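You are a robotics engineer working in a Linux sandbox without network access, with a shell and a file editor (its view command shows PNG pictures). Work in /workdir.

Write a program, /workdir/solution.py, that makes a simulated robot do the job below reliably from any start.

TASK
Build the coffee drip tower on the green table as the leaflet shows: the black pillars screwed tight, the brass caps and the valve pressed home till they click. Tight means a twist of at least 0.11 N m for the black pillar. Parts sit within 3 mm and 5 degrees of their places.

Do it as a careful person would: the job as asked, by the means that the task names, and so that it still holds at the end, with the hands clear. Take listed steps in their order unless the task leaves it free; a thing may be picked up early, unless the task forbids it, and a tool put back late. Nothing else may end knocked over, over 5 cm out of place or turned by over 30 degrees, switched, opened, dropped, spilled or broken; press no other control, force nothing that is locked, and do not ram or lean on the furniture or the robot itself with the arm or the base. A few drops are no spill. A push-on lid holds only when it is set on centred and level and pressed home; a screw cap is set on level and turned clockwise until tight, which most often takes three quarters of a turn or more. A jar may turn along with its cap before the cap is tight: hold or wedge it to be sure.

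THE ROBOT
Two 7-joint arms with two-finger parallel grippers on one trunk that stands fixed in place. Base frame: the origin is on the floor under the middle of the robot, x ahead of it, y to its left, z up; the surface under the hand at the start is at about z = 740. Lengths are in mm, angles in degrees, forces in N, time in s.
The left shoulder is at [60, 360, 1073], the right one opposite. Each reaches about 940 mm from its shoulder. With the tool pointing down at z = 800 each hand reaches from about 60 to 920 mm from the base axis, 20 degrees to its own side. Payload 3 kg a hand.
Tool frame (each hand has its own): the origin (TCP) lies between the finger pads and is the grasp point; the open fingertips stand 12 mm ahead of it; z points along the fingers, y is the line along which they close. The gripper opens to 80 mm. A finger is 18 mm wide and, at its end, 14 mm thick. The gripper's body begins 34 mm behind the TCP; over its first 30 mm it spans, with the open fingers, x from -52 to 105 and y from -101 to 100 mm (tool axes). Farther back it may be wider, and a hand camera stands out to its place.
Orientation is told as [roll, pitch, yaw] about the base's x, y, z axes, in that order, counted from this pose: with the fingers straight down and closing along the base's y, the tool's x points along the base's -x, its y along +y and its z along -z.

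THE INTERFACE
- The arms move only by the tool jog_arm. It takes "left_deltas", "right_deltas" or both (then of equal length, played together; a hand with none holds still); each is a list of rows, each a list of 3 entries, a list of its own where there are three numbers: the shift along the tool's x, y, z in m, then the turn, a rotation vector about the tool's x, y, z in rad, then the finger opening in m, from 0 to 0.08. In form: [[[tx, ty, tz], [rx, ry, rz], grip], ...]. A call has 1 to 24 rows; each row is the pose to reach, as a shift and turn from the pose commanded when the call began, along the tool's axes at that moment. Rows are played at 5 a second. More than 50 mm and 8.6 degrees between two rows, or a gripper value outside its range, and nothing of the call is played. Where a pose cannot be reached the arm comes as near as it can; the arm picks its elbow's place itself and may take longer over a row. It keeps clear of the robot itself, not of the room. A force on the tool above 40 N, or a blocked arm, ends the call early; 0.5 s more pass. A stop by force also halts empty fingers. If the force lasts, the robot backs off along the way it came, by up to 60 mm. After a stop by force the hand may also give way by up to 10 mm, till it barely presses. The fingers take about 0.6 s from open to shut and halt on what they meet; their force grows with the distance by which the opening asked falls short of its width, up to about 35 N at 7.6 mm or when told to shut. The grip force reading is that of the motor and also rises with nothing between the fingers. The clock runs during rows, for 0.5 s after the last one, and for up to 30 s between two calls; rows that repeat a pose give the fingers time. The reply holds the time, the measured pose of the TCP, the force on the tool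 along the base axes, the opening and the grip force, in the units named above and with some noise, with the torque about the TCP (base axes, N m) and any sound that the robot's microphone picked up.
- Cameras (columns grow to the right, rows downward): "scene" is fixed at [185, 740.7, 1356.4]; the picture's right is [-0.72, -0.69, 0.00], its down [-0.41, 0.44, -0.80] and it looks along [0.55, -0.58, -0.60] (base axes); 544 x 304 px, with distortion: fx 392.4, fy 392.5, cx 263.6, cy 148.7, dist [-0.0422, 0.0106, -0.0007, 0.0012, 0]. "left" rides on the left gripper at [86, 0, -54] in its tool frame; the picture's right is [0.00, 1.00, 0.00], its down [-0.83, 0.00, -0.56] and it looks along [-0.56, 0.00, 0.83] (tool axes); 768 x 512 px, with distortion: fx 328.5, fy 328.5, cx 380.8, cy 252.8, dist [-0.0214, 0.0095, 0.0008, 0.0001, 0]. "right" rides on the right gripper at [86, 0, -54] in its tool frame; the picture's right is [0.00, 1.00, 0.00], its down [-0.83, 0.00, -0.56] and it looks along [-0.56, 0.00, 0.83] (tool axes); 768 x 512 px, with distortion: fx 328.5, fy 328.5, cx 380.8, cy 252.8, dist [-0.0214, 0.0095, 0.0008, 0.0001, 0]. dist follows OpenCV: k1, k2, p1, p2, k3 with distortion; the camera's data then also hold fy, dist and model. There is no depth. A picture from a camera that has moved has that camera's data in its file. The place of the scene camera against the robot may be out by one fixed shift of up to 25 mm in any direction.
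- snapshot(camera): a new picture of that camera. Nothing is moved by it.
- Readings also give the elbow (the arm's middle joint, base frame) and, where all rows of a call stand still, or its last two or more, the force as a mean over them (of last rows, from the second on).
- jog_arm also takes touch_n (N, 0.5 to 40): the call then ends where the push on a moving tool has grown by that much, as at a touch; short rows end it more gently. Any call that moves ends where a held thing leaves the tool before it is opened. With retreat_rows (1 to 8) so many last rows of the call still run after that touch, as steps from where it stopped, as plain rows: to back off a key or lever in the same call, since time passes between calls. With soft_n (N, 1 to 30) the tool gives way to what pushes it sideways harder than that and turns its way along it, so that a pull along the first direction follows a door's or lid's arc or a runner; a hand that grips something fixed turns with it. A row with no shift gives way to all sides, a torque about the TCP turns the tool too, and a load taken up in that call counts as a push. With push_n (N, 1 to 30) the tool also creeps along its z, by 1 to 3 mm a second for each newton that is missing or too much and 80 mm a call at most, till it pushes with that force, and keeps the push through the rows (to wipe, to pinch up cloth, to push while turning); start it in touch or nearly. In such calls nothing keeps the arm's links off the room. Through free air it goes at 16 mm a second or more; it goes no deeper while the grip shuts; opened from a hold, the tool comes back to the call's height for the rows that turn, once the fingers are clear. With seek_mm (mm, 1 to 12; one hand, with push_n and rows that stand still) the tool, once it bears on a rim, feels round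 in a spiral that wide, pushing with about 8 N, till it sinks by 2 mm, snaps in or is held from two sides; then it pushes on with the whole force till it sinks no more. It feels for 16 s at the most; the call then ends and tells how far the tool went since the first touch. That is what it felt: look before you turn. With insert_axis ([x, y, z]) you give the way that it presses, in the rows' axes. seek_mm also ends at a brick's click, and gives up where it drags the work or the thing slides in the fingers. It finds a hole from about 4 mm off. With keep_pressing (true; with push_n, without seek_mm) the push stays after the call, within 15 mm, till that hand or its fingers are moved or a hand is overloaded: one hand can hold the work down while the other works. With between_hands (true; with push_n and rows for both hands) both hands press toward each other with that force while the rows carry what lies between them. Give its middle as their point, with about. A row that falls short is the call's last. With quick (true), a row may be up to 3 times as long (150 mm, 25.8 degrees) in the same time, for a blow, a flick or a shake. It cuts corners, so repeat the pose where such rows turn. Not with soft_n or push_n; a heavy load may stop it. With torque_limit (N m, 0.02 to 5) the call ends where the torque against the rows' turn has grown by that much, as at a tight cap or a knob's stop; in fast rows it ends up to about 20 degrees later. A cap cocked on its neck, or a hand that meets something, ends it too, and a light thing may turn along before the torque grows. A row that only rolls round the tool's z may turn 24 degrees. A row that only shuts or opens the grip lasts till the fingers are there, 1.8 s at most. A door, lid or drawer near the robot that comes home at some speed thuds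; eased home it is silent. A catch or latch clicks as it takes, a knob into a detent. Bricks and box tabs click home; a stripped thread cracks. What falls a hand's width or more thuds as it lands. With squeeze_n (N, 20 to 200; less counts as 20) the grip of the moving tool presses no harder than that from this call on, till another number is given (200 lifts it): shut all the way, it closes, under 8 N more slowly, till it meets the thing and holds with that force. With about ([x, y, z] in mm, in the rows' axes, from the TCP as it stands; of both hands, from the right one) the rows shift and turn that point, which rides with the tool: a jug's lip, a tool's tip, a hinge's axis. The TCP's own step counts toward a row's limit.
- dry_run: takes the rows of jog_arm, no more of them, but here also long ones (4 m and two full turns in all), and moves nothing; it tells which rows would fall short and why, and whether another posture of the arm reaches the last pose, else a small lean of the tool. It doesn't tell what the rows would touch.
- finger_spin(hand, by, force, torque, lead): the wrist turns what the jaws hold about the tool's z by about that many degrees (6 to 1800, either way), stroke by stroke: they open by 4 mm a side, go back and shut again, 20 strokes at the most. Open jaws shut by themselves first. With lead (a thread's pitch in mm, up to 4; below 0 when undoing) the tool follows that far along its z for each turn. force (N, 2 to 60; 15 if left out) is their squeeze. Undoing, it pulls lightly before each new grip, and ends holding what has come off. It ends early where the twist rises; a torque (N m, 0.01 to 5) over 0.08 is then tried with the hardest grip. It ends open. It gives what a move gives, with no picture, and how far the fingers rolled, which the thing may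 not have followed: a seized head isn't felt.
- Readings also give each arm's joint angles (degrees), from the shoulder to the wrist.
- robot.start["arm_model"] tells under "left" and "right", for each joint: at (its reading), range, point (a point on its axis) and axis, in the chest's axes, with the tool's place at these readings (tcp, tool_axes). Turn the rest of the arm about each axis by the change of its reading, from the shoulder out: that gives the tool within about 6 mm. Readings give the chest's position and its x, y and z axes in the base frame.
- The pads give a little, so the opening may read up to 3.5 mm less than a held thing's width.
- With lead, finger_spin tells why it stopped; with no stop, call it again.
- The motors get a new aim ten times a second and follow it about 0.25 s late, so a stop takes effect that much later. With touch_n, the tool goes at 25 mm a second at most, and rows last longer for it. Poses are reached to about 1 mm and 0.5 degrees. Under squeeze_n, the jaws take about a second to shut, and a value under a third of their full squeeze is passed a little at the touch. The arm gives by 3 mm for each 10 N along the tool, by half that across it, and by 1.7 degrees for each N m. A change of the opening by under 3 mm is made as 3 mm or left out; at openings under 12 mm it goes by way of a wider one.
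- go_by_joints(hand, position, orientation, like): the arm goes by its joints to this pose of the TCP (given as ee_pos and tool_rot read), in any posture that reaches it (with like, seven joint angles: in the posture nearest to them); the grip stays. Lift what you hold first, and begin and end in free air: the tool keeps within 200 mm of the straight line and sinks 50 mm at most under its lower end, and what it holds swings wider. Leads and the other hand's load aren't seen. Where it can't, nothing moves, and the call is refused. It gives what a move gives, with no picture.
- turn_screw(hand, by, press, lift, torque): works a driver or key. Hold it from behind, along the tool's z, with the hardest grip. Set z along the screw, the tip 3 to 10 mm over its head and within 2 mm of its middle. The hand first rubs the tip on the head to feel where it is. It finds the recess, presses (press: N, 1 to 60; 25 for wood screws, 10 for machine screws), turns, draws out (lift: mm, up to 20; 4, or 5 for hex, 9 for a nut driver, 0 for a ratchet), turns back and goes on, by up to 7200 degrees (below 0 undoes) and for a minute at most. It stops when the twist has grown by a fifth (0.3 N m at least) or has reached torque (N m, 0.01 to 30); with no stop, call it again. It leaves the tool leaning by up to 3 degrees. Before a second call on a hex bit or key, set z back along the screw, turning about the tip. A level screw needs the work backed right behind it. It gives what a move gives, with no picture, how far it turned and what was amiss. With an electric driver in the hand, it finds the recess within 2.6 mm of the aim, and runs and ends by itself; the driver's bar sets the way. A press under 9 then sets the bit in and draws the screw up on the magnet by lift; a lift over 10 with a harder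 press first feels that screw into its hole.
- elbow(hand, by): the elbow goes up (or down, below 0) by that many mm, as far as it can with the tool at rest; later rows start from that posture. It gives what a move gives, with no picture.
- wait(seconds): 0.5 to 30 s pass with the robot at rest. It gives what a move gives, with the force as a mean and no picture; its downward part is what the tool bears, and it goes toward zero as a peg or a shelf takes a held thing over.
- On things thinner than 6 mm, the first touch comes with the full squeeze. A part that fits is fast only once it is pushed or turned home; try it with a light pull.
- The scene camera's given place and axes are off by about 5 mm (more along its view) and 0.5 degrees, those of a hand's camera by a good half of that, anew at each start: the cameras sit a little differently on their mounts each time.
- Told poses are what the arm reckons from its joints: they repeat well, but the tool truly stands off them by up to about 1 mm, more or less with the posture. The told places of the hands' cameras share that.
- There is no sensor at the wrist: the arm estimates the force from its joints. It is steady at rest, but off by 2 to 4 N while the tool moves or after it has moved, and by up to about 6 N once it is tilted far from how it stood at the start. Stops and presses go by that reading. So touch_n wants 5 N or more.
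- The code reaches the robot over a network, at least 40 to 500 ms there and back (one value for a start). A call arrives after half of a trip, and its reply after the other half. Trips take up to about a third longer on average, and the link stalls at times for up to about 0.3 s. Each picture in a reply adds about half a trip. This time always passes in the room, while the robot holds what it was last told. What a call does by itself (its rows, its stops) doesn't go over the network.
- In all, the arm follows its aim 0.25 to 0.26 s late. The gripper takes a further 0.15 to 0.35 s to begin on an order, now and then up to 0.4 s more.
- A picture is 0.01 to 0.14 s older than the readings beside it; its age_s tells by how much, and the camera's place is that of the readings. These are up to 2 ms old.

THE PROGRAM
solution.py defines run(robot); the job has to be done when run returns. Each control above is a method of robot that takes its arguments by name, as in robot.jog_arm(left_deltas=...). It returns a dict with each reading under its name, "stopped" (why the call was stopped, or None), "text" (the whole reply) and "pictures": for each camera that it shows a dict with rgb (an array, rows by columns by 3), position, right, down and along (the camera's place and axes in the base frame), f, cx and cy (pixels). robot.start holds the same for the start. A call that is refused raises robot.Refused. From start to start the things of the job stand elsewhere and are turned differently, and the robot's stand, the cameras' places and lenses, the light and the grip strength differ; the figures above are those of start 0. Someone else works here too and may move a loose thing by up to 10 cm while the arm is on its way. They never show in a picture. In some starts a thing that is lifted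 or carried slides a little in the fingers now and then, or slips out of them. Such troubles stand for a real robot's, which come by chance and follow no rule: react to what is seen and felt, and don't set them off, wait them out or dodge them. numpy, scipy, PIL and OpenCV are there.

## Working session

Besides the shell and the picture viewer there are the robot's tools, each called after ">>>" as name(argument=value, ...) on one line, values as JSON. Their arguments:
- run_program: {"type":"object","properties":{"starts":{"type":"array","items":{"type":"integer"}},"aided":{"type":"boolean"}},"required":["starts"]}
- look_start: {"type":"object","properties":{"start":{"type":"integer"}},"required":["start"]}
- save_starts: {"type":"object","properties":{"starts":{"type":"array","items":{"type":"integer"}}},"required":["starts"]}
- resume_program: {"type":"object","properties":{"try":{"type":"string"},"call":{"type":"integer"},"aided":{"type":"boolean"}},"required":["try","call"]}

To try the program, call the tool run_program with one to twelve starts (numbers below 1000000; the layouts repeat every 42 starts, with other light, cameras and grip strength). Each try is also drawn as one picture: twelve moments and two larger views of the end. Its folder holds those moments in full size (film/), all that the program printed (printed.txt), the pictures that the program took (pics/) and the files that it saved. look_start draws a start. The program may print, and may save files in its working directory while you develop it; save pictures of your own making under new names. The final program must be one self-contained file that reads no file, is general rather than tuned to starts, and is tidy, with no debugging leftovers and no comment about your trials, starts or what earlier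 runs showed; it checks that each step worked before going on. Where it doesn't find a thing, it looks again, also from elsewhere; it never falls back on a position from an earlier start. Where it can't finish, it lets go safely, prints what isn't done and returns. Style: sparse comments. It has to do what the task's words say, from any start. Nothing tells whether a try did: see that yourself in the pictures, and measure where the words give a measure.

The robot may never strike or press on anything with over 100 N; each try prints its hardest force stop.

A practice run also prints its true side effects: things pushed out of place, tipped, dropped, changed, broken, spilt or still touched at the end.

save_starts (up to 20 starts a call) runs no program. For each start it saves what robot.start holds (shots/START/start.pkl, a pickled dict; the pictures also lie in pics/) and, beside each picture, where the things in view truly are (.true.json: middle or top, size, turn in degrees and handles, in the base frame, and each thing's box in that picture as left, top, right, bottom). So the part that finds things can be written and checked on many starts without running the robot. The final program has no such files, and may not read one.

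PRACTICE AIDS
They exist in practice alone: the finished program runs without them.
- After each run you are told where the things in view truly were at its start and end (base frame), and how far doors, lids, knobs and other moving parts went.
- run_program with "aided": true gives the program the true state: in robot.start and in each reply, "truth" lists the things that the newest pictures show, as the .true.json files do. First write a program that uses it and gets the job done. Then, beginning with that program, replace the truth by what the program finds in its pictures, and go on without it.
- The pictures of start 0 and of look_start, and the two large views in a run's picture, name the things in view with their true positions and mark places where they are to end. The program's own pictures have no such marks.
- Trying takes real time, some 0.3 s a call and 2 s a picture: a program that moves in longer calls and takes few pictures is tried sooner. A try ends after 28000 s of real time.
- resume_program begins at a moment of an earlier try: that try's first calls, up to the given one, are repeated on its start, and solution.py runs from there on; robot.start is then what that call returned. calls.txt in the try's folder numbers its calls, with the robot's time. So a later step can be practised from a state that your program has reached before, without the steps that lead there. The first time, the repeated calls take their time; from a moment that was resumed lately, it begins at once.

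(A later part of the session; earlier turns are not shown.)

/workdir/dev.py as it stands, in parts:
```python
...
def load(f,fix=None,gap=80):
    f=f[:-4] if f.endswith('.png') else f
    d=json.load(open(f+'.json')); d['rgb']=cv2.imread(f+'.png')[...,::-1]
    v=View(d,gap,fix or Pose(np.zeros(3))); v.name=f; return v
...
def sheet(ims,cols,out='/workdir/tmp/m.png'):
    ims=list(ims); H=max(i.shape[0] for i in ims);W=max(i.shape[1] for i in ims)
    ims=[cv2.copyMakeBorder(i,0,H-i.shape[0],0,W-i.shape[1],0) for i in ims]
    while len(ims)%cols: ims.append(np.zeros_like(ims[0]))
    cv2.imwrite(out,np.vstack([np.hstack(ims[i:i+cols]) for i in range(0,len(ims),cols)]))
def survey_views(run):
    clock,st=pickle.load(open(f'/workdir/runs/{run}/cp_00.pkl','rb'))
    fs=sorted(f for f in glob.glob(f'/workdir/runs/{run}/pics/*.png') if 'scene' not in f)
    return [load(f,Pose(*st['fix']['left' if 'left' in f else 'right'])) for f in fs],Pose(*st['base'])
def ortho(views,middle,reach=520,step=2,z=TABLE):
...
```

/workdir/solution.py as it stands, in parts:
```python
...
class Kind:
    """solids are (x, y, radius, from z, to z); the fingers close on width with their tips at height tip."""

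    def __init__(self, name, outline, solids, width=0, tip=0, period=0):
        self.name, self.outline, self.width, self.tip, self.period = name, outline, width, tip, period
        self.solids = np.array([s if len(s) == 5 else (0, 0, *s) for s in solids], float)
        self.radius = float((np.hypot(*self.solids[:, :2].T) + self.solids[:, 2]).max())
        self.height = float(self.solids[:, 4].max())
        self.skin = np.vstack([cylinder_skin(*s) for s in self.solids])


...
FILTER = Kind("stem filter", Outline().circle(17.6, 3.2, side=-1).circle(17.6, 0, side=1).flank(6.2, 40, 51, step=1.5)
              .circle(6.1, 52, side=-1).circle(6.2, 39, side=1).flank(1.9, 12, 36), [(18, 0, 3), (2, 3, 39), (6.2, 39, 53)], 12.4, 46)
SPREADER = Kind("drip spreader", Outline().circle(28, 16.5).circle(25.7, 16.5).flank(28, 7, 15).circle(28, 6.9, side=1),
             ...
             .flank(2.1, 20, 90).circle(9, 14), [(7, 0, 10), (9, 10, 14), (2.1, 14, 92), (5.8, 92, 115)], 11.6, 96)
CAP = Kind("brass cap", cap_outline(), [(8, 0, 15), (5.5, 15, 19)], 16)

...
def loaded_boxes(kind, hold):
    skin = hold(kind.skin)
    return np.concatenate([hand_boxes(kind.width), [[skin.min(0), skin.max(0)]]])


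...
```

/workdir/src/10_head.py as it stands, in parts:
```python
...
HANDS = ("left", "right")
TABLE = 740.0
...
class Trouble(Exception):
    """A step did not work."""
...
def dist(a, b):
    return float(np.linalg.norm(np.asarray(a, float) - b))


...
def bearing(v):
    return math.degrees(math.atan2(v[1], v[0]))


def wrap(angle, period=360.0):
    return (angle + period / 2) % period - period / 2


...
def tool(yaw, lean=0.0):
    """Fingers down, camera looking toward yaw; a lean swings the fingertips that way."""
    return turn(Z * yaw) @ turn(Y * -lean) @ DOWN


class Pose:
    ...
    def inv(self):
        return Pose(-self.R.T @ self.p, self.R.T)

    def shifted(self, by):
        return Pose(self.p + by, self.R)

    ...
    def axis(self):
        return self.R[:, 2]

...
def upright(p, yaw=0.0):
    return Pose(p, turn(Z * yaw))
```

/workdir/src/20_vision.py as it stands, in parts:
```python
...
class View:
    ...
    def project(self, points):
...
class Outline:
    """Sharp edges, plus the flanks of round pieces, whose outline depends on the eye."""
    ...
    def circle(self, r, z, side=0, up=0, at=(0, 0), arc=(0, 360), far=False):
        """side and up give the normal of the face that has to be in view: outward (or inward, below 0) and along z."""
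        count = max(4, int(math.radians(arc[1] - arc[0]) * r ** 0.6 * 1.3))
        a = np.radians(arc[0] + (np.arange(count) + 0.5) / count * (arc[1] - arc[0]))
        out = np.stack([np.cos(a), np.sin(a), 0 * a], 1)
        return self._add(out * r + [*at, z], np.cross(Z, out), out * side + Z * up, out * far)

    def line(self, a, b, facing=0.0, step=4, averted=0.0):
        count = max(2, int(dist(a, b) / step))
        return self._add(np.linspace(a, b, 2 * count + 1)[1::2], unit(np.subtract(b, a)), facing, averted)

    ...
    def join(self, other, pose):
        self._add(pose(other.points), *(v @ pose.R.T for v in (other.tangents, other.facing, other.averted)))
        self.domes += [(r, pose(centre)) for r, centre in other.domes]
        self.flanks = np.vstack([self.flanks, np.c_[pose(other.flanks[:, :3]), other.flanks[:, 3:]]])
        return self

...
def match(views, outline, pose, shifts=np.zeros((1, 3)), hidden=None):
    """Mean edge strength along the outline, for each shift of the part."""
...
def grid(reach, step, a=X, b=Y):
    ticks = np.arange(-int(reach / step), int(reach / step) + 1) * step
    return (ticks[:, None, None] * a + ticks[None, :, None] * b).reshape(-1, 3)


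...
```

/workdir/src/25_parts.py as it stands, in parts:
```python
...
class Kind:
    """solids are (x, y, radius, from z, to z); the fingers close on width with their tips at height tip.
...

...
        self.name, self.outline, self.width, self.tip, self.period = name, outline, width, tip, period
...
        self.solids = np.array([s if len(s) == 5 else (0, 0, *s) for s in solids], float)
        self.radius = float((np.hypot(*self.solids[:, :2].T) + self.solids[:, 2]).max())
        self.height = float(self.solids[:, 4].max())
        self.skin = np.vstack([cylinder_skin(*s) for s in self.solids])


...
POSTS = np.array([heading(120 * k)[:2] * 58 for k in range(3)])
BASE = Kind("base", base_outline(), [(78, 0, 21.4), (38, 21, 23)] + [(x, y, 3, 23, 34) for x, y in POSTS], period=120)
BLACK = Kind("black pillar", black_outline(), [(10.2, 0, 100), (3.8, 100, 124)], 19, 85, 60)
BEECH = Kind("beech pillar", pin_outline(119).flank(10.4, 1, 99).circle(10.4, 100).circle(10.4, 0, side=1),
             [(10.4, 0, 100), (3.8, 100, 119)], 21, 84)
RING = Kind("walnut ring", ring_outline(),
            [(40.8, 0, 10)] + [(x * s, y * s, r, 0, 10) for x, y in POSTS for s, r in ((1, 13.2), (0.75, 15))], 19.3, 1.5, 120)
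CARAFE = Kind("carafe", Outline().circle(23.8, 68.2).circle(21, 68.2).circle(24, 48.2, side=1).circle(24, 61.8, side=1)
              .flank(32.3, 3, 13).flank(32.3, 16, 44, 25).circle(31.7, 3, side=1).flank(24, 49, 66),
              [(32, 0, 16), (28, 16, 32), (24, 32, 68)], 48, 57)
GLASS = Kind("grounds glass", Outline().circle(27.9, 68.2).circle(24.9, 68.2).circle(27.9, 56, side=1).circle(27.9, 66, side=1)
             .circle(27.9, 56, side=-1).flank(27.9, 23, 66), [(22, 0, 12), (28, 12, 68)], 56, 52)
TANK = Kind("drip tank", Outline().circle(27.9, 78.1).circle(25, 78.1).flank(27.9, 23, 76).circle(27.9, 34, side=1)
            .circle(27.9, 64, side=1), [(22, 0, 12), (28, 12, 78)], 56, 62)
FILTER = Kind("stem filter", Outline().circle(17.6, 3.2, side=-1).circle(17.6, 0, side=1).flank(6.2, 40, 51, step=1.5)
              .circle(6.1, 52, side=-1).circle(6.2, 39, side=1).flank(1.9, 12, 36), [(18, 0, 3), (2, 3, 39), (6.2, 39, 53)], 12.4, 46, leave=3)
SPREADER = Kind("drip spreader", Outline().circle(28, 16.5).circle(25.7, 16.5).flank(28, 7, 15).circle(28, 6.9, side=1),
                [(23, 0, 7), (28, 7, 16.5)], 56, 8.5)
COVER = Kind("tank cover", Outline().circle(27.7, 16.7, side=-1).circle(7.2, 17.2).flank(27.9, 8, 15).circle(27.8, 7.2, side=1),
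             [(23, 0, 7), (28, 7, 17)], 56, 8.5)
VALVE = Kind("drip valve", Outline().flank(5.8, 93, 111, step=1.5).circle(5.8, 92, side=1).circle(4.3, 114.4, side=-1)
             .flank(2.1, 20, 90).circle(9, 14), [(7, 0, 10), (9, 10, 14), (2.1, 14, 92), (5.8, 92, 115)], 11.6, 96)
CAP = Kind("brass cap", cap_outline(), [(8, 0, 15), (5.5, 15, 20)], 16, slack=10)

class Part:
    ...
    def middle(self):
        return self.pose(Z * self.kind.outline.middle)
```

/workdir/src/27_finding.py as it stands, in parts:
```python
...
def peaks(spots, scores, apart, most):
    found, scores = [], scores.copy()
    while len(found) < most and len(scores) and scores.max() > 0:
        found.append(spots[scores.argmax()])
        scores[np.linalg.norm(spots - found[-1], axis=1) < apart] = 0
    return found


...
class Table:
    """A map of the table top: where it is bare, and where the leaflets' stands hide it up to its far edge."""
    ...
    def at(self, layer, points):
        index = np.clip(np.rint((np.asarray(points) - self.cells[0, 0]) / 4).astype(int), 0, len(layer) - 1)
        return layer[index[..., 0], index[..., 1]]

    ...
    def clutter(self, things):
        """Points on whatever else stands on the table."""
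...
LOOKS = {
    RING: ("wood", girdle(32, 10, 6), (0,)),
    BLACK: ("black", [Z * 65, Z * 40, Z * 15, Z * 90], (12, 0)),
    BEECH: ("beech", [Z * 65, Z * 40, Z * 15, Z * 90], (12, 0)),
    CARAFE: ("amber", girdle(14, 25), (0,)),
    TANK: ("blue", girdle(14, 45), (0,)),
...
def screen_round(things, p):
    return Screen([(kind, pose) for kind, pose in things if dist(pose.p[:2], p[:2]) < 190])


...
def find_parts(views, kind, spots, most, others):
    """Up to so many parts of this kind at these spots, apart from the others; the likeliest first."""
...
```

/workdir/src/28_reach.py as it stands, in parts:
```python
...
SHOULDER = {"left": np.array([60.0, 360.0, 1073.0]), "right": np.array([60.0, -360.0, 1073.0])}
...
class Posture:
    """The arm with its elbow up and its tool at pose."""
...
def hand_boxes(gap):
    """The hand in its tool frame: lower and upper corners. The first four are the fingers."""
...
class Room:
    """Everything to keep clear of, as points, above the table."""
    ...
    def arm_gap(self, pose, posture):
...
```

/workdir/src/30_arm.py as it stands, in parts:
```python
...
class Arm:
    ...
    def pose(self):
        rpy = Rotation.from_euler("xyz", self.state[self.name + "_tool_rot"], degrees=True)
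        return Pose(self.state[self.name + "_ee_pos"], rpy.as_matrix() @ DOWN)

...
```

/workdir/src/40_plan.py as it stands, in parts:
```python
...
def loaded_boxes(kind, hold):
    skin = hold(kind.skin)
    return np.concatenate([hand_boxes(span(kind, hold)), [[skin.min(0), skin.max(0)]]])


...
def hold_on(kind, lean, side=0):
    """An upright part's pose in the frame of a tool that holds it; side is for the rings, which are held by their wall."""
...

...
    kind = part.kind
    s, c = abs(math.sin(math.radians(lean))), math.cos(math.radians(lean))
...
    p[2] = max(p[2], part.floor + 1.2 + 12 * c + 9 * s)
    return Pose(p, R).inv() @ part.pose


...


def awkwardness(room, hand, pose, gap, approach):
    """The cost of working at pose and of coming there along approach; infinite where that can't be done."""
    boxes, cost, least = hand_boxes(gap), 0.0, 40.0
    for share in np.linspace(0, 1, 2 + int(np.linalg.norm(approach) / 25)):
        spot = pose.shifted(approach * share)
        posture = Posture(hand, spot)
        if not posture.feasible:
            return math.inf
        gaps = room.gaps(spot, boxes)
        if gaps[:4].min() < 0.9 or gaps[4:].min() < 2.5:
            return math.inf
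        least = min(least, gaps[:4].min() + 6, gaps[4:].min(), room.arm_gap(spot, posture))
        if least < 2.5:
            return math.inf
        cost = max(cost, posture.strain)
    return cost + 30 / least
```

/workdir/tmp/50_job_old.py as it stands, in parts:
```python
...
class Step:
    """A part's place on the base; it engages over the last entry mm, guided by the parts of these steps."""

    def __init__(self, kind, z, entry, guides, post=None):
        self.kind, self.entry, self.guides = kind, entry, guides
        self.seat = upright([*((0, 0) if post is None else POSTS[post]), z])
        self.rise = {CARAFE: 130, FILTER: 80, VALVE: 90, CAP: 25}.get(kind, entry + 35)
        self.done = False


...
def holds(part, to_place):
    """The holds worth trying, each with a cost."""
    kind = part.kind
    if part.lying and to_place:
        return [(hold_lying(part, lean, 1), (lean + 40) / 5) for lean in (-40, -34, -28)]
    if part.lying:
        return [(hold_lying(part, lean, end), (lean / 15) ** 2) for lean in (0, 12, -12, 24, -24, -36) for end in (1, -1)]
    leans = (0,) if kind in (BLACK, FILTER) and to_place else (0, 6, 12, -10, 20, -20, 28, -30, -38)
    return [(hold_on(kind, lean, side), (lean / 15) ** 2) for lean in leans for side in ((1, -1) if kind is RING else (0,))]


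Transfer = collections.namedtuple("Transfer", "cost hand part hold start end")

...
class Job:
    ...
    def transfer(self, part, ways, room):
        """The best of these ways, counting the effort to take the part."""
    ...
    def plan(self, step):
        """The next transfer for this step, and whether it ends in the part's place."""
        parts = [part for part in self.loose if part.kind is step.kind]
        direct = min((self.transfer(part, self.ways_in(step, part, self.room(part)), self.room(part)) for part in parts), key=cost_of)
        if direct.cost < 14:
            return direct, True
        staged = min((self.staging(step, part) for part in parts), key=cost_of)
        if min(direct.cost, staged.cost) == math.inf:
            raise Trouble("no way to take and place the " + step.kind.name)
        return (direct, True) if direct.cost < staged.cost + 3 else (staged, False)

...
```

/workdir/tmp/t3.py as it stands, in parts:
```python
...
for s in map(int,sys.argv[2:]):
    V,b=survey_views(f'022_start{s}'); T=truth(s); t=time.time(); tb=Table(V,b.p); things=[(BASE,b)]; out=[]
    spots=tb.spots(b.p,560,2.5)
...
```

```bash
cd /workdir && cp src/50_job.py tmp/50_job_old.py && cat > src/45_bench.py <<'EOF'
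# ---------------------------------------------------------------- what stands where, and how to move it

class Step:
    """A part's place on the base; it engages over the last entry mm, guided by the parts of these steps."""

    def __init__(self, kind, z, entry, guides, post=None):
        self.kind, self.entry, self.guides = kind, entry, guides
        self.seat = upright([*((0, 0) if post is None else POSTS[post]), z])
        self.rise = {CARAFE: 130, FILTER: 80, VALVE: 90, CAP: 25}.get(kind, entry + 35)
        self.done = kind is BASE


def leaflet():
    base = Step(BASE, 0, 0, [])
    black = [Step(BLACK, 23, 11, [base], k) for k in range(3)]
    carafe = Step(CARAFE, 23, 6, [base] + black)
    low = Step(RING, 123, 24, black)
    glass = Step(GLASS, 115, 18, [low])
    inside = [Step(FILTER, 119, 9, [glass]), Step(SPREADER, 176, 7, [glass])]
    beech = [Step(BEECH, 133, 14, [low, black[k]], k) for k in range(3)]
    high = Step(RING, 233, 19, beech)
    caps = [Step(CAP, 243, 9, [beech[k]], k) for k in range(3)]
    tank = Step(TANK, 225, 18, [high])
    valve = Step(VALVE, 216, 12, [tank])
    return [base, *black, carafe, low, glass, *inside, *beech, high, *caps, tank, valve, Step(COVER, 296, 38, [tank, valve])]


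def outline_of(steps):
    outline = Outline()
    for step in steps:
        outline.join(step.kind.outline, step.seat)
    return outline


def alike(pose, period):
    return [pose @ upright([0, 0, 0], a) for a in range(0, 360, period or 15)]


def holds(part, to_place):
    """The holds worth trying, each with a cost."""
    kind = part.kind
    if part.lying and to_place:
        return [(hold_lying(part, lean, 0), (lean + 40) / 5) for lean in (-40, -34, -28)]
    if part.lying:
        return [(hold_lying(part, lean, yaw), (lean / 15) ** 2 + 6 * (yaw % 180 > 0))
                for lean in (0, 12, -12, 24, -24, -36) for yaw in (0, 180, 90, 270) if kind is CAP or yaw % 180 == 0]
    leans = (0,) if kind in (BLACK, FILTER) and to_place else (0, 6, 12, -10, 20, -20, 28, -30, -38)
    return [(hold_on(kind, lean, side), (lean / 15) ** 2) for lean in leans for side in ((1, -1) if kind is RING else (0,))]


def easiest(room, hand, poses, hold, gap, rise):
    back = hold.inv()
    return min(((awkwardness(room, hand, pose @ back, gap, Z * rise), pose) for pose in poses), key=lambda option: option[0])


Transfer = collections.namedtuple("Transfer", "cost hand part hold start end")
NO_TRANSFER = Transfer(math.inf, None, None, None, None, None)


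def cheapest(transfers):
    return min(transfers, key=lambda transfer: transfer.cost, default=NO_TRANSFER)


def best_transfer(room, part, ways):
    """The best of these ways to put the part down, counting the effort to take it."""
    best = NO_TRANSFER
    starts = [part.pose] if part.lying else alike(part.pose, part.kind.period)
    for cost, hand, hold, end in sorted(ways, key=lambda way: way[0]):
        if cost < best.cost:
            pick, start = easiest(room, hand, starts, hold, span(part.kind, hold) + part.kind.slack, 60)
            best = cheapest([best, Transfer(cost + pick, hand, part, hold, start, end)])
    return best


class Bench:
    def __init__(self):
        self.steps = leaflet()
        self.base = self.table = None
        self.loose = []
        self.clutter = np.zeros((0, 3))

    def things(self, without=None, before=None):
        """The tower and the loose parts; with before, the tower as it will be when that step is due."""
        built = [step for step in self.steps if step.done] if before is None else self.steps[:self.steps.index(before)]
        tower = [(step.kind, self.base @ step.seat) for step in built if self.base]
        return tower + [(part.kind, part.pose) for part in self.loose if part is not without]

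    def room(self, without=None, before=None):
        return Room(np.vstack([self.clutter] + [pose(kind.skin) for kind, pose in self.things(without, before)]))

    def missing(self, kind):
        return sum(step.kind is kind and not step.done for step in self.steps) - sum(part.kind is kind for part in self.loose)

    def take_stock(self, views, middle, reach):
        """Looks for the missing parts in these views; tells whether all are known now."""
        spots = self.table.spots(middle, reach, 2.5)
        for kind in LOOKS:
            if self.missing(kind) > 0:
                self.loose += find_parts(views, kind, spots, self.missing(kind), self.things())
        return not any(self.missing(kind) for kind in LOOKS)

    def free_spots(self, room, kind):
        """Bare places near the robot with most room round them."""
        spots = self.table.spots((520, self.base.p[1]), 400, 30)
        spots = spots[(spots[:, 0] < 720) & self.table.at(self.table.bare, spots) & (self.table.at(self.table.leeway, spots) > 85)]
        gaps = np.array([np.hypot(*(room.points[:, :2] - p[:2]).T).min() for p in spots])
        merit = np.minimum(gaps, 130) - 0.15 * np.hypot(*(spots - [540, 0, 0])[:, :2].T) \
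            + 0.3 * np.minimum(np.hypot(*(spots - self.base.p)[:, :2].T), 260)
        return peaks(spots, (merit + 200) * (gaps > kind.radius + 25), 100, 5)

    def ways_in(self, step, part, room):
        """For each hand and hold that may bring the part into its place: the cost, hand, hold and the part's last pose."""
        kind = step.kind
        seats = alike((self.base @ step.seat).shifted(Z * 22 * (kind is FILTER)), 120 if kind is RING else 0)
        options = [(easiest(room, hand, seats, hold, kind.width + kind.leave, step.rise), hand, hold, cost)
                   for hand, (hold, cost) in itertools.product(HANDS, holds(part, True))]
        return [(cost + put, hand, hold, end) for (put, end), hand, hold, cost in options]

    def direct(self, step, part):
        room = self.room(part, step)
        return best_transfer(room, part, self.ways_in(step, part, room))

    def staging(self, step, part):
        """A transfer to a spot on the table from where the part can be brought into its place."""
        now, then, kind = self.room(part), self.room(part, step), part.kind
        level = part.pose.shifted(-Z * part.floor - part.middle * [1, 1, 0])
        rests = [Part(kind, upright(spot, yaw) @ level) for spot in self.free_spots(then, kind)
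                 for yaw in (range(0, 360, 30) if part.lying else (0,))]
        ways = self.ways_in(step, part, then)
        best = NO_TRANSFER
        for second in sorted((best_transfer(then, rest, ways) for rest in rests), key=lambda transfer: transfer.cost)[:8]:
            if second.cost < best.cost:
                ends = [second.part.pose] if part.lying else alike(second.part.pose, 120 if kind is RING else 0)
                options = [(easiest(now, hand, ends, hold, span(kind, hold) + 8, 50), hand, hold, cost)
                           for hand, (hold, cost) in itertools.product(HANDS, holds(part, False))]
                down = [(second.cost + cost + put, hand, hold, end) for (put, end), hand, hold, cost in options]
                best = cheapest([best, best_transfer(now, part, down)])
        return best

    def last_step(self, kind):
        return [step for step in self.steps if step.kind is kind][-1]

    def in_the_way(self, part):
        """Whether the part lies on another one, or will be hard to take once the tower has grown."""
        if part.kind is CAP and any(other.kind is RING and dist(other.middle, part.middle) < 85 for other in self.loose):
            return True
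        step = self.last_step(part.kind)
        if step.kind is BLACK or part.floor > TABLE + 5 or dist(part.middle[:2], self.base.p[:2]) > 330:
            return False
        return self.direct(step, part).cost > 14

    def plan(self, step):
        """The next transfer for this step, and whether it ends in the part's place."""
        parts = [part for part in self.loose if part.kind is step.kind]
        direct = cheapest(self.direct(step, part) for part in parts)
        staged = cheapest(self.staging(step, part) for part in parts) if direct.cost > 14 else NO_TRANSFER
        if min(direct.cost, staged.cost) == math.inf:
            raise Trouble("no way to take and place the " + step.kind.name)
        return (direct, True) if direct.cost < staged.cost + 3 else (staged, False)


EOF
python3 - <<'EOF'
s=open('/workdir/src/40_plan.py').read()
a=s.index('def hold_lying'); b=s.index('def awkwardness')
s=s[:a]+'''def hold_lying(part, lean, yaw):
    """The same for a part on its side; at yaw 0 the camera looks toward its top."""
    kind = part.kind
    s, c = abs(math.sin(math.radians(lean))), math.cos(math.radians(lean))
    R = tool(bearing(part.pose.axis) + yaw, lean)
    p = (part.middle if yaw % 180 else part.pose(Z * (15 if kind is CAP else kind.tip + 6))) - 3.5 * R[:, 2]
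    p[2] = max(p[2], part.floor + 1.2 + 12 * c + 9 * s)
    return Pose(p, R).inv() @ part.pose


def span(kind, hold):
    """The part's width between the fingers."""
    return kind.height if abs(hold.axis[1]) > 0.7 else kind.width


'''+s[b:]
s=s.replace("hand_boxes(kind.width), [[skin","hand_boxes(span(kind, hold)), [[skin")
open('/workdir/src/40_plan.py','w').write(s)
s=open('/workdir/src/25_parts.py').read()
s=s.replace('''    """solids are (x, y, radius, from z, to z); the fingers close on width with their tips at height tip."""

    def __init__(self, name, outline, solids, width=0, tip=0, period=0):
        self.name, self.outline, self.width, self.tip, self.period = name, outline, width, tip, period
''','''    """solids are (x, y, radius, from z, to z); the fingers close on width with their tips at height tip.
    They come with an opening that is wider by slack, and go with one that is wider by leave."""

    def __init__(self, name, outline, solids, width=0, tip=0, period=0, slack=16, leave=8):
        self.name, self.outline, self.width, self.tip, self.period = name, outline, width, tip, period
        self.slack, self.leave = slack, leave
''')
s=s.replace("(6.2, 39, 53)], 12.4, 46)","(6.2, 39, 53)], 12.4, 46, leave=3)")
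s=s.replace('''[(8, 0, 15), (5.5, 15, 19)], 16)''','''[(8, 0, 15), (5.5, 15, 20)], 16, slack=10)''')
open('/workdir/src/25_parts.py','w').write(s)
EOF
echo "# job" > src/50_job.py
cat > tmp/t5.py <<'EOF'
exec(open('/workdir/dev.py').read())
K={k.name:k for k in LOOKS}
def bench(s):
    bp,bR,th,tb=pickle.load(open(f'tmp/lay{s}.pkl','rb')); B=Bench(); B.base=Pose(bp,bR); B.table=Table.__new__(Table); B.table.__dict__=tb
    B.loose=[Part(K[n],Pose(p,R),p[2] if n!='brass cap' else (740 if p[2]<755 else 751)) for n,p,R in th]; B.clutter=B.table.clutter(B.things()); return B
D=lambda g:'%.0f/%.0f'%(wrap(bearing(g.R[:,1])-90),np.degrees(np.arcsin(-g.R[2,0])))
def txt(t,final):
    return '%s %s%.0f %s%s'%(t.part.kind.name.split()[-1 if 'pillar' not in t.part.kind.name else 0],t.hand[0],t.cost,D(t.start@t.hold.inv()),'' if final else ' STAGE(%d,%d)'%tuple(t.end.p[:2]))
if __name__=='__main__':
  for s in map(int,sys.argv[1:]):
    B=bench(s); out=[]; t0=time.time()
    for part in list(B.loose):
        if B.in_the_way(part):
            t=B.staging(B.last_step(part.kind),part)
            if t.cost==math.inf: out.append('early NONE '+part.kind.name+str(np.round(part.middle-B.base.p))); continue
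            out.append('early '+txt(t,False)); part.pose,part.floor=t.end,TABLE
    t1=time.time()
    for step in B.steps[1:]:
        try:
            for _ in range(3):
                t,final=B.plan(step)
                if not final or t.cost>8: out.append(txt(t,final))
                if final: B.loose.remove(t.part); break
                t.part.pose,t.part.floor=t.end,TABLE
        except Trouble as e: out.append('!!! '+str(e)+str([np.round(p.middle-B.base.p) for p in B.loose if p.kind is step.kind]))
        step.done=True
    print(s,'%.0fs %.0fs'%(t1-t0,time.time()-t1),' | '.join(out),flush=True)
EOF
(python3 tmp/t5.py 10 17 14 35 34 > tmp/a.txt 2>&1 & python3 tmp/t5.py 37 4 15 24 30 > tmp/b.txt 2>&1; wait; cat tmp/a.txt tmp/b.txt)
```

```text
10 12s 23s early NONE drip spreader[190. -84.   8.] | early cap l33 167/-24 STAGE(422,-293) | !!! no way to take and place the stem filter[array([ 248., -243.,   26.])] | !!! no way to take and place the drip spreader[array([190., -84.,   8.])] | cap r10 -43/-40 | cap l13 154/-40 | cap r11 -75/-40
17 7s 19s early cap l20 -9/0 STAGE(393,-167) | spreader r9 180/6 | cap r10 51/-40 | cap r24 60/24 STAGE(540,230) | cap l10 -0/-40 | !!! no way to take and place the brass cap[array([ 117., -323.,    8.])] | cover r12 -60/-30
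14 14s 22s early NONE tank cover[ 151. -289.    9.] | early spreader l16 -180/-20 STAGE(460,-101) | early NONE brass cap[  -4. -109.    8.] | early cap l22 3/-24 STAGE(460,68) | black r5 66/-0 STAGE(490,-11) | cap r10 93/-40 | cap r30 -49/-36 STAGE(483,-3) | cap l10 -49/-40 | !!! no way to take and place the brass cap[array([  -4., -109.,    8.])] | cover r10 15/20
35 21s 21s early cover l10 -30/6 STAGE(400,-259) | early spreader r22 15/20 STAGE(370,280) | early cap r23 95/-24 STAGE(365,91) | carafe l8 -105/6 | cap r10 65/-40 | cap r22 73/12 STAGE(450,218) | cap l10 13/-40 | cap r31 78/24 STAGE(393,123) | cap r10 48/-40
34 17s 19s early cover l9 -30/-0 STAGE(400,-289) | early cap r26 -45/-12 STAGE(300,38) | early NONE brass cap[ -24. -217.    8.] | early NONE brass cap[ 214. -207.    8.] | carafe l9 -135/6 | spreader r10 -0/20 | cap r10 15/-40 | cap r19 -10/0 STAGE(480,247) | cap l10 20/-40 | !!! no way to take and place the brass cap[array([ -24., -217.,    8.])]
37 10s 17s early filter r8 15/12 STAGE(310,249) | early cap r19 34/-12 STAGE(305,0) | early cap l19 -135/0 STAGE(362,-267) | cap r10 64/-40 | cap l11 45/-40 | cap r14 167/-34
4 9s 17s early filter r9 30/20 STAGE(370,279) | early cap r20 22/-0 STAGE(360,126) | cap r10 -4/-40 | cap l10 22/-40 | cap r11 -69/-40
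15 11s 15s early cover l10 -15/-10 STAGE(310,-59) | early cap r19 115/0 STAGE(334,112) | early NONE brass cap[-144. -201.    8.] | early cap r19 66/-12 STAGE(335,21) | carafe l9 -75/6 | filter l15 0/28 STAGE(670,390) | cap r10 55/-40 | cap l12 66/-40 | !!! no way to take and place the brass cap[array([-144., -201.,    8.])]
24 13s 18s early cover l11 -15/12 STAGE(430,-210) | early cap r19 61/-12 STAGE(425,50) | !!! no way to take and place the drip spreader[array([ 241., -267.,    8.])] | cap r10 61/-40 | cap l11 -108/-40 | cap r11 -104/-40
30 24s 30s early cover l14 -180/-20 STAGE(430,-180) | early NONE stem filter[ 215. -101.   26.] | early NONE drip spreader[ 144. -226.    8.] | early NONE brass cap[ 214. -191.    8.] | early NONE brass cap[ 110. -286.    8.] | !!! no way to take and place the stem filter[array([ 215., -101.,   26.])] | !!! no way to take and place the drip spreader[array([ 144., -226.,    8.])] | cap r11 120/-40 | !!! no way to take and place the brass cap[array([ 214., -191.,    8.]), array([ 110., -286.,    8.])] | !!! no way to take and place the brass cap[array([ 214., -191.,    8.]), array([ 110., -286.,    8.])]
```

```bash
cd /workdir; cat > tmp/t6.py <<'EOF'
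exec(open('/workdir/tmp/t5.py').read().split("if __name__")[0])
CASES=[(10,'filter',248,-243),(10,'spreader',190,-84),(17,'cap',117,-323),(14,'cap',-4,-109),(34,'cap',-24,-217),(15,'cap',-144,-201),(24,'spreader',241,-267),(30,'filter',215,-101),(30,'spreader',144,-226),(30,'cap',214,-191),(30,'cap',110,-286)]
ims=[]
for s,n,x,y in CASES:
    B=bench(s); part=min(B.loose,key=lambda p:dist(p.middle[:2]-B.base.p[:2],(x,y)))
    print(s,n,'abs',part.middle[:2],'dist',[int(dist(part.middle[:2],SHOULDER[h][:2])) for h in HANDS],'head %.0f'%bearing(part.pose.axis) if part.lying else '')
    for tag,room in (('all',B.room(part)),('no pillars',Room(np.vstack([B.clutter]+[p(k.skin) for k,p in B.things(part) if k not in (BLACK,BEECH,VALVE)]))),('empty',Room(np.zeros((1,3))))):
        ok=[]
        for hand in HANDS:
            for hold,cost in holds(part,False):
                for st in ([part.pose] if part.lying else alike(part.pose,0)):
                    c=awkwardness(room,hand,st@hold.inv(),span(part.kind,hold)+part.kind.slack,Z*60)
                    if c<math.inf: ok.append((c+cost,hand[0],D(st@hold.inv())))
        print('    ',tag,len(ok),['%.0f %s %s'%o for o in sorted(ok)[:4]])
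    V,b=survey_views(f'022_start{s}'); im,_,_=ortho(V,part.middle,110,0.7,748); cv2.putText(im,f'{s} {n}',(3,14),0,.5,(0,0,255)); 
    for c in B.clutter: cv2.circle(im,(int(157-(c[1]-part.middle[1])/.7),int(157-(c[0]-part.middle[0])/.7)),1,(0,255,255),-1)
    ims.append(im)
sheet(ims,6)
EOF
python3 tmp/t6.py
```

```text
10 filter abs [ 927.94 -183.11] dist [1023, 885] 
     all 0 []
     no pillars 3 ['12 r 165/-38', '12 r -180/-38', '13 r -165/-38']
     empty 3 ['12 r 165/-38', '12 r -180/-38', '13 r -165/-38']
10 spreader abs [870.05 -24.65] dist [896, 876] 
     all 0 []
     no pillars 2 ['14 r 180/-38', '14 r -165/-38']
     empty 2 ['13 r 180/-38', '14 r -165/-38']
17 cap abs [ 746.9  -363.35] dist [997, 686] head 42
     all 0 []
     no pillars 0 []
     empty 19 ['4 r 42/-0', '5 r 42/-12', '5 r 42/12', '7 r 42/-24']
14 cap abs [726.22  -0.01] dist [757, 757] head 124
     all 0 []
     no pillars 0 []
     empty 30 ['4 l -56/0', '5 r -56/0', '5 l -56/12', '5 r 124/-0']
34 cap abs [ 555.5  -206.14] dist [752, 518] head -33
     all 0 []
     no pillars 0 []
     empty 29 ['4 l -33/-0', '5 l -33/12', '5 r -33/-12', '5 r -33/-0']
15 cap abs [434.91   9.71] dist [513, 526] head 99
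     all 0 []
     no pillars 0 []
     empty 27 ['5 l -81/-12', '5 r 99/-12', '5 r 99/-0', '5 l -81/-0']
24 spreader abs [ 920.84 -207.13] dist [1030, 874] 
     all 0 []
     no pillars 4 ['12 r -180/-30', '12 r -165/-30', '13 r 165/-38', '14 r -180/-38']
     empty 4 ['12 r -180/-30', '12 r -165/-30', '13 r 165/-38', '14 r -180/-38']
30 filter abs [896.03 -41.6 ] dist [927, 894] 
     all 0 []
     no pillars 1 ['13 r -165/-38']
     empty 1 ['13 r -165/-38']
30 spreader abs [ 824.79 -166.15] dist [928, 788] 
     all 0 []
     no pillars 61 ['3 r 15/12', '3 r -0/12', '3 r 30/12', '3 r 15/6']
     empty 103 ['3 r 15/12', '3 r -0/12', '3 r 30/12', '3 r 15/6']
30 cap abs [ 894.31 -130.65] dist [967, 865] head -101
     all 0 []
     no pillars 0 []
     empty 1 ['20 r 169/-36']
30 cap abs [ 791.03 -225.77] dist [936, 743] head 11
     all 0 []
     no pillars 0 []
     empty 17 ['4 r 11/-0', '5 r 11/12', '7 r -169/0', '8 r -169/-12']
```

View /workdir/tmp/m.png

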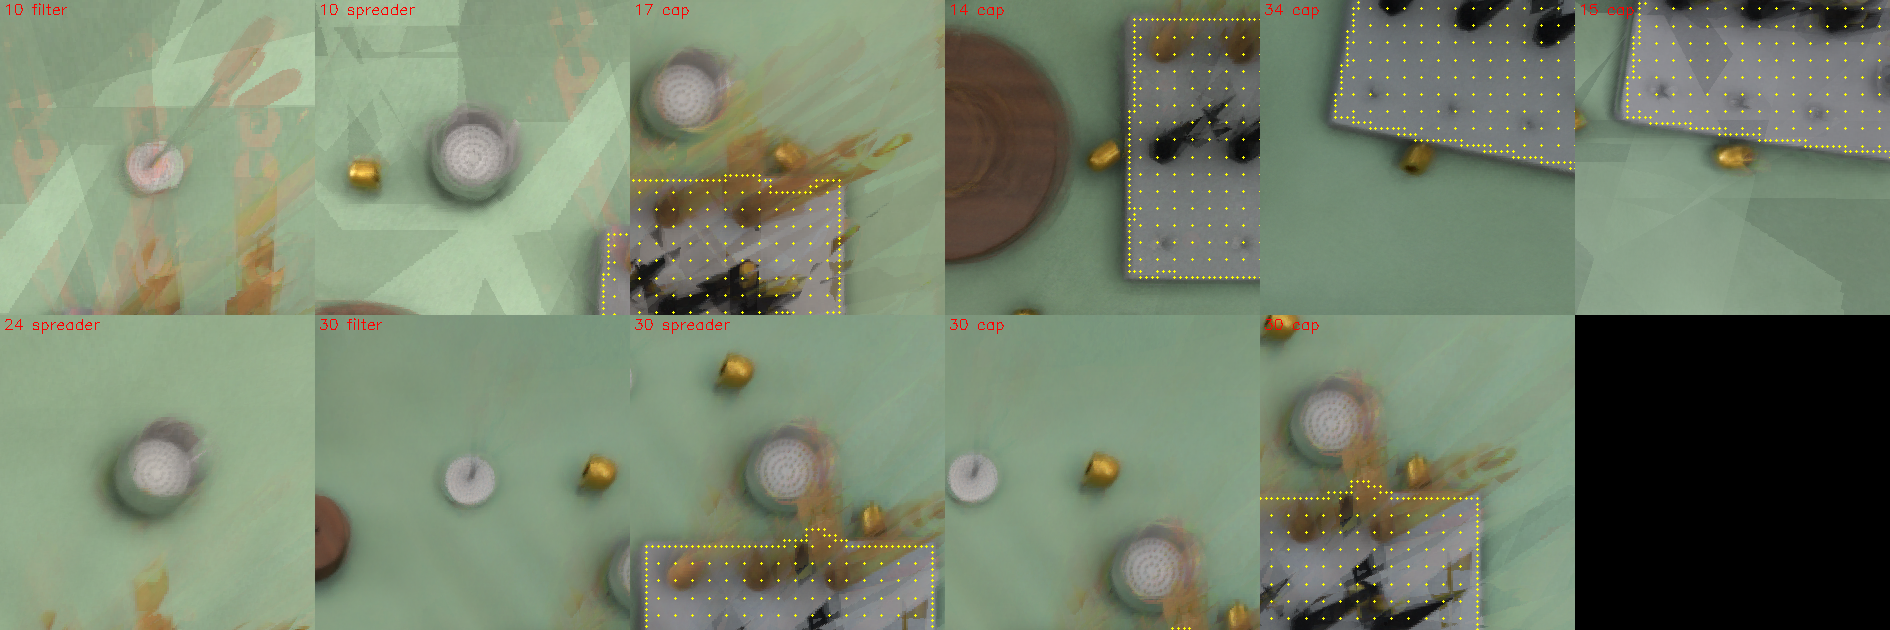

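```bash
cd /workdir && cat > tmp/t7.py <<'EOF'
exec(open('/workdir/tmp/t5.py').read().split("if __name__")[0])
ims=[]
for s in (10,17,34,4,24):
    B=bench(s); V,b=survey_views(f'022_start{s}')
    bl=np.array([p.pose.p for p in B.loose if p.kind is BLACK]); be=np.array([p.pose.p for p in B.loose if p.kind is BEECH]); va=[p.pose.p for p in B.loose if p.kind is VALVE][0]
    F=upright([*bl.mean(0)[:2],740],bearing(be.mean(0)-bl.mean(0))); I=F.inv()
    e=[]
    for k,(ax,v0,a0,a1) in enumerate(((0,-90,-110,70),(0,90,-110,70),(1,-125,-70,70),(1,80,-70,70))):
        P=lambda v,a:np.array([v,a,12.]) if ax==0 else np.array([a,v,12.])
        n=P(np.sign(v0),0)-[0,0,12]
        O=Outline().line(P(v0,a0),P(v0,a1),-n); sh=np.arange(-14,14,.25)
        sc=match(V,O,F,sh[:,None]*F.R[:,ax],screen_round(B.things(),F.p)); e.append('%.1f(%.2f)'%(v0+sh[sc.argmax()],sc.max()))
    print(s,'yaw %.1f'%F.yaw,e,I(bl)[:,1],I(be).mean(0),I(va))
    if s in(10,34):
        v=min(V,key=lambda v:dist(v.cam.p,F([-30,-20,300])))
        for z in (12,22):
            g=grid(130,.5)+[0,0,z]; n=int(len(g)**.5); im=v.pick(v.rgb,v.project(F(g))).reshape(n,n,3)[::-1,::-1,::-1].copy(); ims.append(im)
sheet(ims,4)
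EOF
python3 tmp/t7.py
```

```text
10 yaw -4.7 ['-89.5(0.67)', '93.8(0.50)', '-124.0(0.58)', '79.5(0.72)'] [ 54.94   0.16 -55.1 ] [69.9 -0.  12. ] [ -35.22 -105.1    15.  ]
17 yaw 0.1 ['-89.5(0.71)', '94.0(0.57)', '-124.0(0.60)', '79.8(0.66)'] [ 54.97 -54.95  -0.01] [69.98 -0.   12.  ] [ -35.26 -104.99   15.  ]
34 yaw -11.2 ['-104.0(0.00)', '93.8(0.47)', '-124.2(0.62)', '80.0(0.70)'] [ 55.06 -55.11   0.05] [70.46  0.   12.  ] [ -35.83 -105.12   15.  ]
4 yaw -4.5 ['-89.0(0.64)', '94.2(0.62)', '-124.2(0.60)', '79.8(0.69)'] [ 55.18  -0.07 -55.1 ] [70.13  0.   12.  ] [ -35.49 -105.19   15.  ]
24 yaw -2.4 ['-89.8(0.69)', '93.5(0.51)', '-124.5(0.60)', '79.8(0.68)'] [ 55.13  -0.01 -55.12] [69.94  0.   12.  ] [ -35.25 -104.99   15.  ]
```

View /workdir/tmp/m.png

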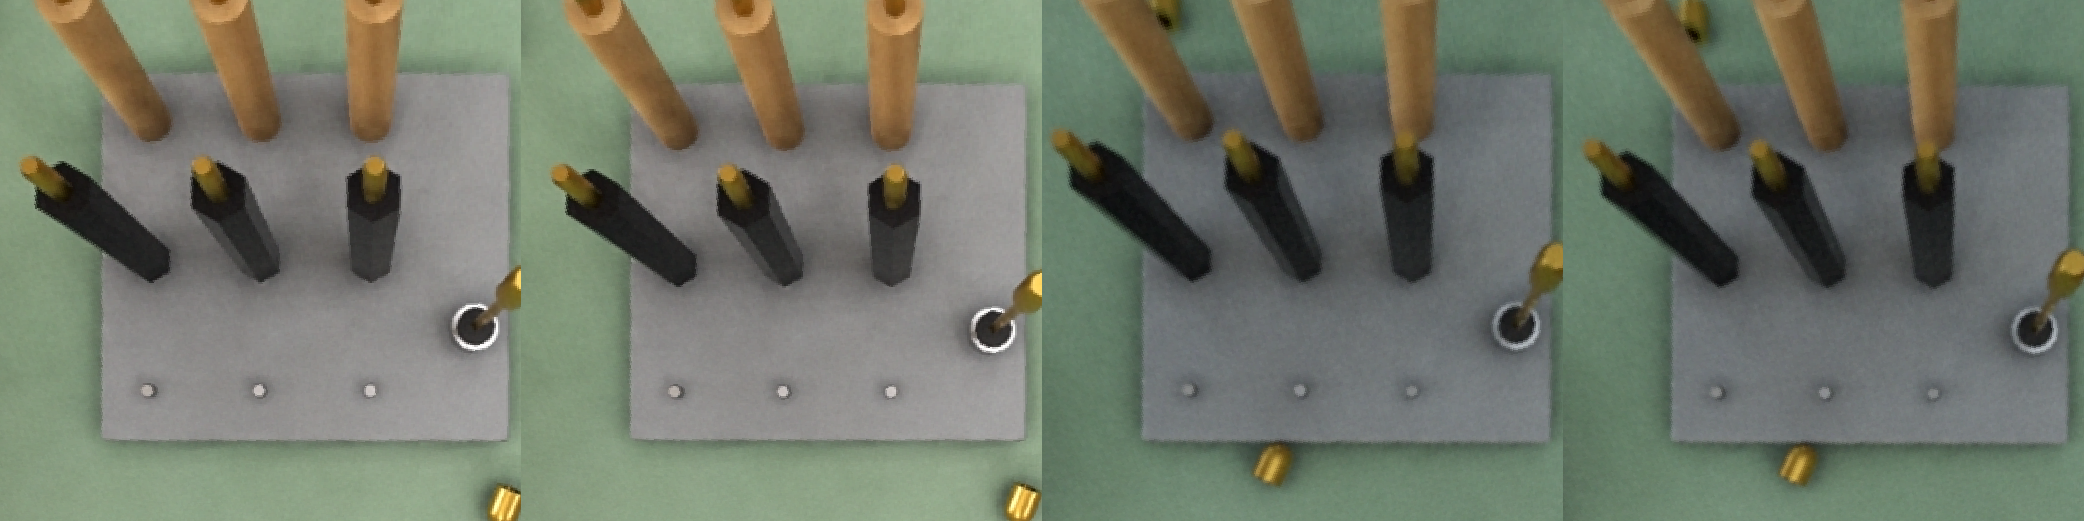

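```bash
cd /workdir && cat > tmp/t8.py <<'EOF'
exec(open('/workdir/tmp/t5.py').read().split("if __name__")[0])
CASES=[(10,'filter',248,-243),(10,'spreader',190,-84),(24,'spreader',241,-267),(30,'filter',215,-101),(30,'spreader',144,-226)]
for s,n,x,y in CASES:
    B=bench(s); part=min(B.loose,key=lambda p:dist(p.middle[:2]-B.base.p[:2],(x,y)))
    room=Room(np.vstack([B.clutter]+[p(k.skin) for k,p in B.things(part) if k not in (BLACK,)])); out=[]
    for lean in (-38,-30,-24,-45,-52,0,12,20,28,36,45):
        hold=hold_on(part.kind,lean)
        for a in range(0,360,6):
            g=part.pose@upright([0,0,0],a)@hold.inv(); P=Posture('right',g)
            if P.feasible:
                gs=room.gaps(g,hand_boxes(part.kind.width+16)); out.append((min(gs[4:].min(),room.arm_gap(g,P)),D(g),'span %.0f'%P.span,np.round(gs[4:]),round(room.arm_gap(g,P))))
    print(s,n)
    for o in sorted(out,key=lambda o:-o[0])[:3]: print('   ',o[1:])
EOF
python3 tmp/t8.py; ls runs/021_start0/film | head -20
```

```text
10 filter
    ('168/-38', 'span 713', array([ 41.,  33.,  34., 141.,  91.,   0.]), 12)
    ('174/-38', 'span 711', array([ 49.,  36.,  33., 141.,  90.,   0.]), 10)
    ('-180/-38', 'span 708', array([ 47.,  33.,  35., 141.,  90.,   0.]), 6)
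10 spreader
    ('168/-45', 'span 715', array([ 16.,  54.,  16., 107.,  83.,  12.]), 35)
    ('174/-45', 'span 711', array([ 10.,  53.,  16., 107.,  83.,   8.]), 35)
    ('-168/-38', 'span 709', array([ 10.,  37.,  24., 104.,  87.,   7.]), 15)
24 spreader
    ('-132/-52', 'span 713', array([ 19.,  44.,   7., 108.,  79.,  12.]), -2)
    ('-138/-52', 'span 708', array([ 25.,  44.,   7., 108.,  79.,  12.]), -15)
    ('-138/-45', 'span 712', array([ 32.,  51.,  16., 107.,  83.,  17.]), -16)
30 filter
    ('-168/-38', 'span 716', array([ 59.,  52.,  49., 123., 103.,   0.]), -3)
    ('-180/-45', 'span 714', array([ 49.,  36.,  45., 135.,  93.,   0.]), -5)
    ('0/45', 'span 714', array([ 49.,  36., 102.,  15.,  38.,   0.]), -5)
30 spreader
    ('-108/-38', 'span 671', array([ 0.,  0.,  7., 54., 45.,  0.]), 1)
    ('-102/-38', 'span 679', array([ 0.,  6.,  8., 52., 50.,  0.]), 17)
    ('-96/-38', 'span 689', array([ 0., 10., 11., 50., 54.,  0.]), 30)
00_707s.png
01_745s.png
02_745s.png
03_790s.png
04_790s.png
05_833s.png
06_833s.png
07_878s.png
08_878s.png
09_925s.png
10_925s.png
11_954s.png
```

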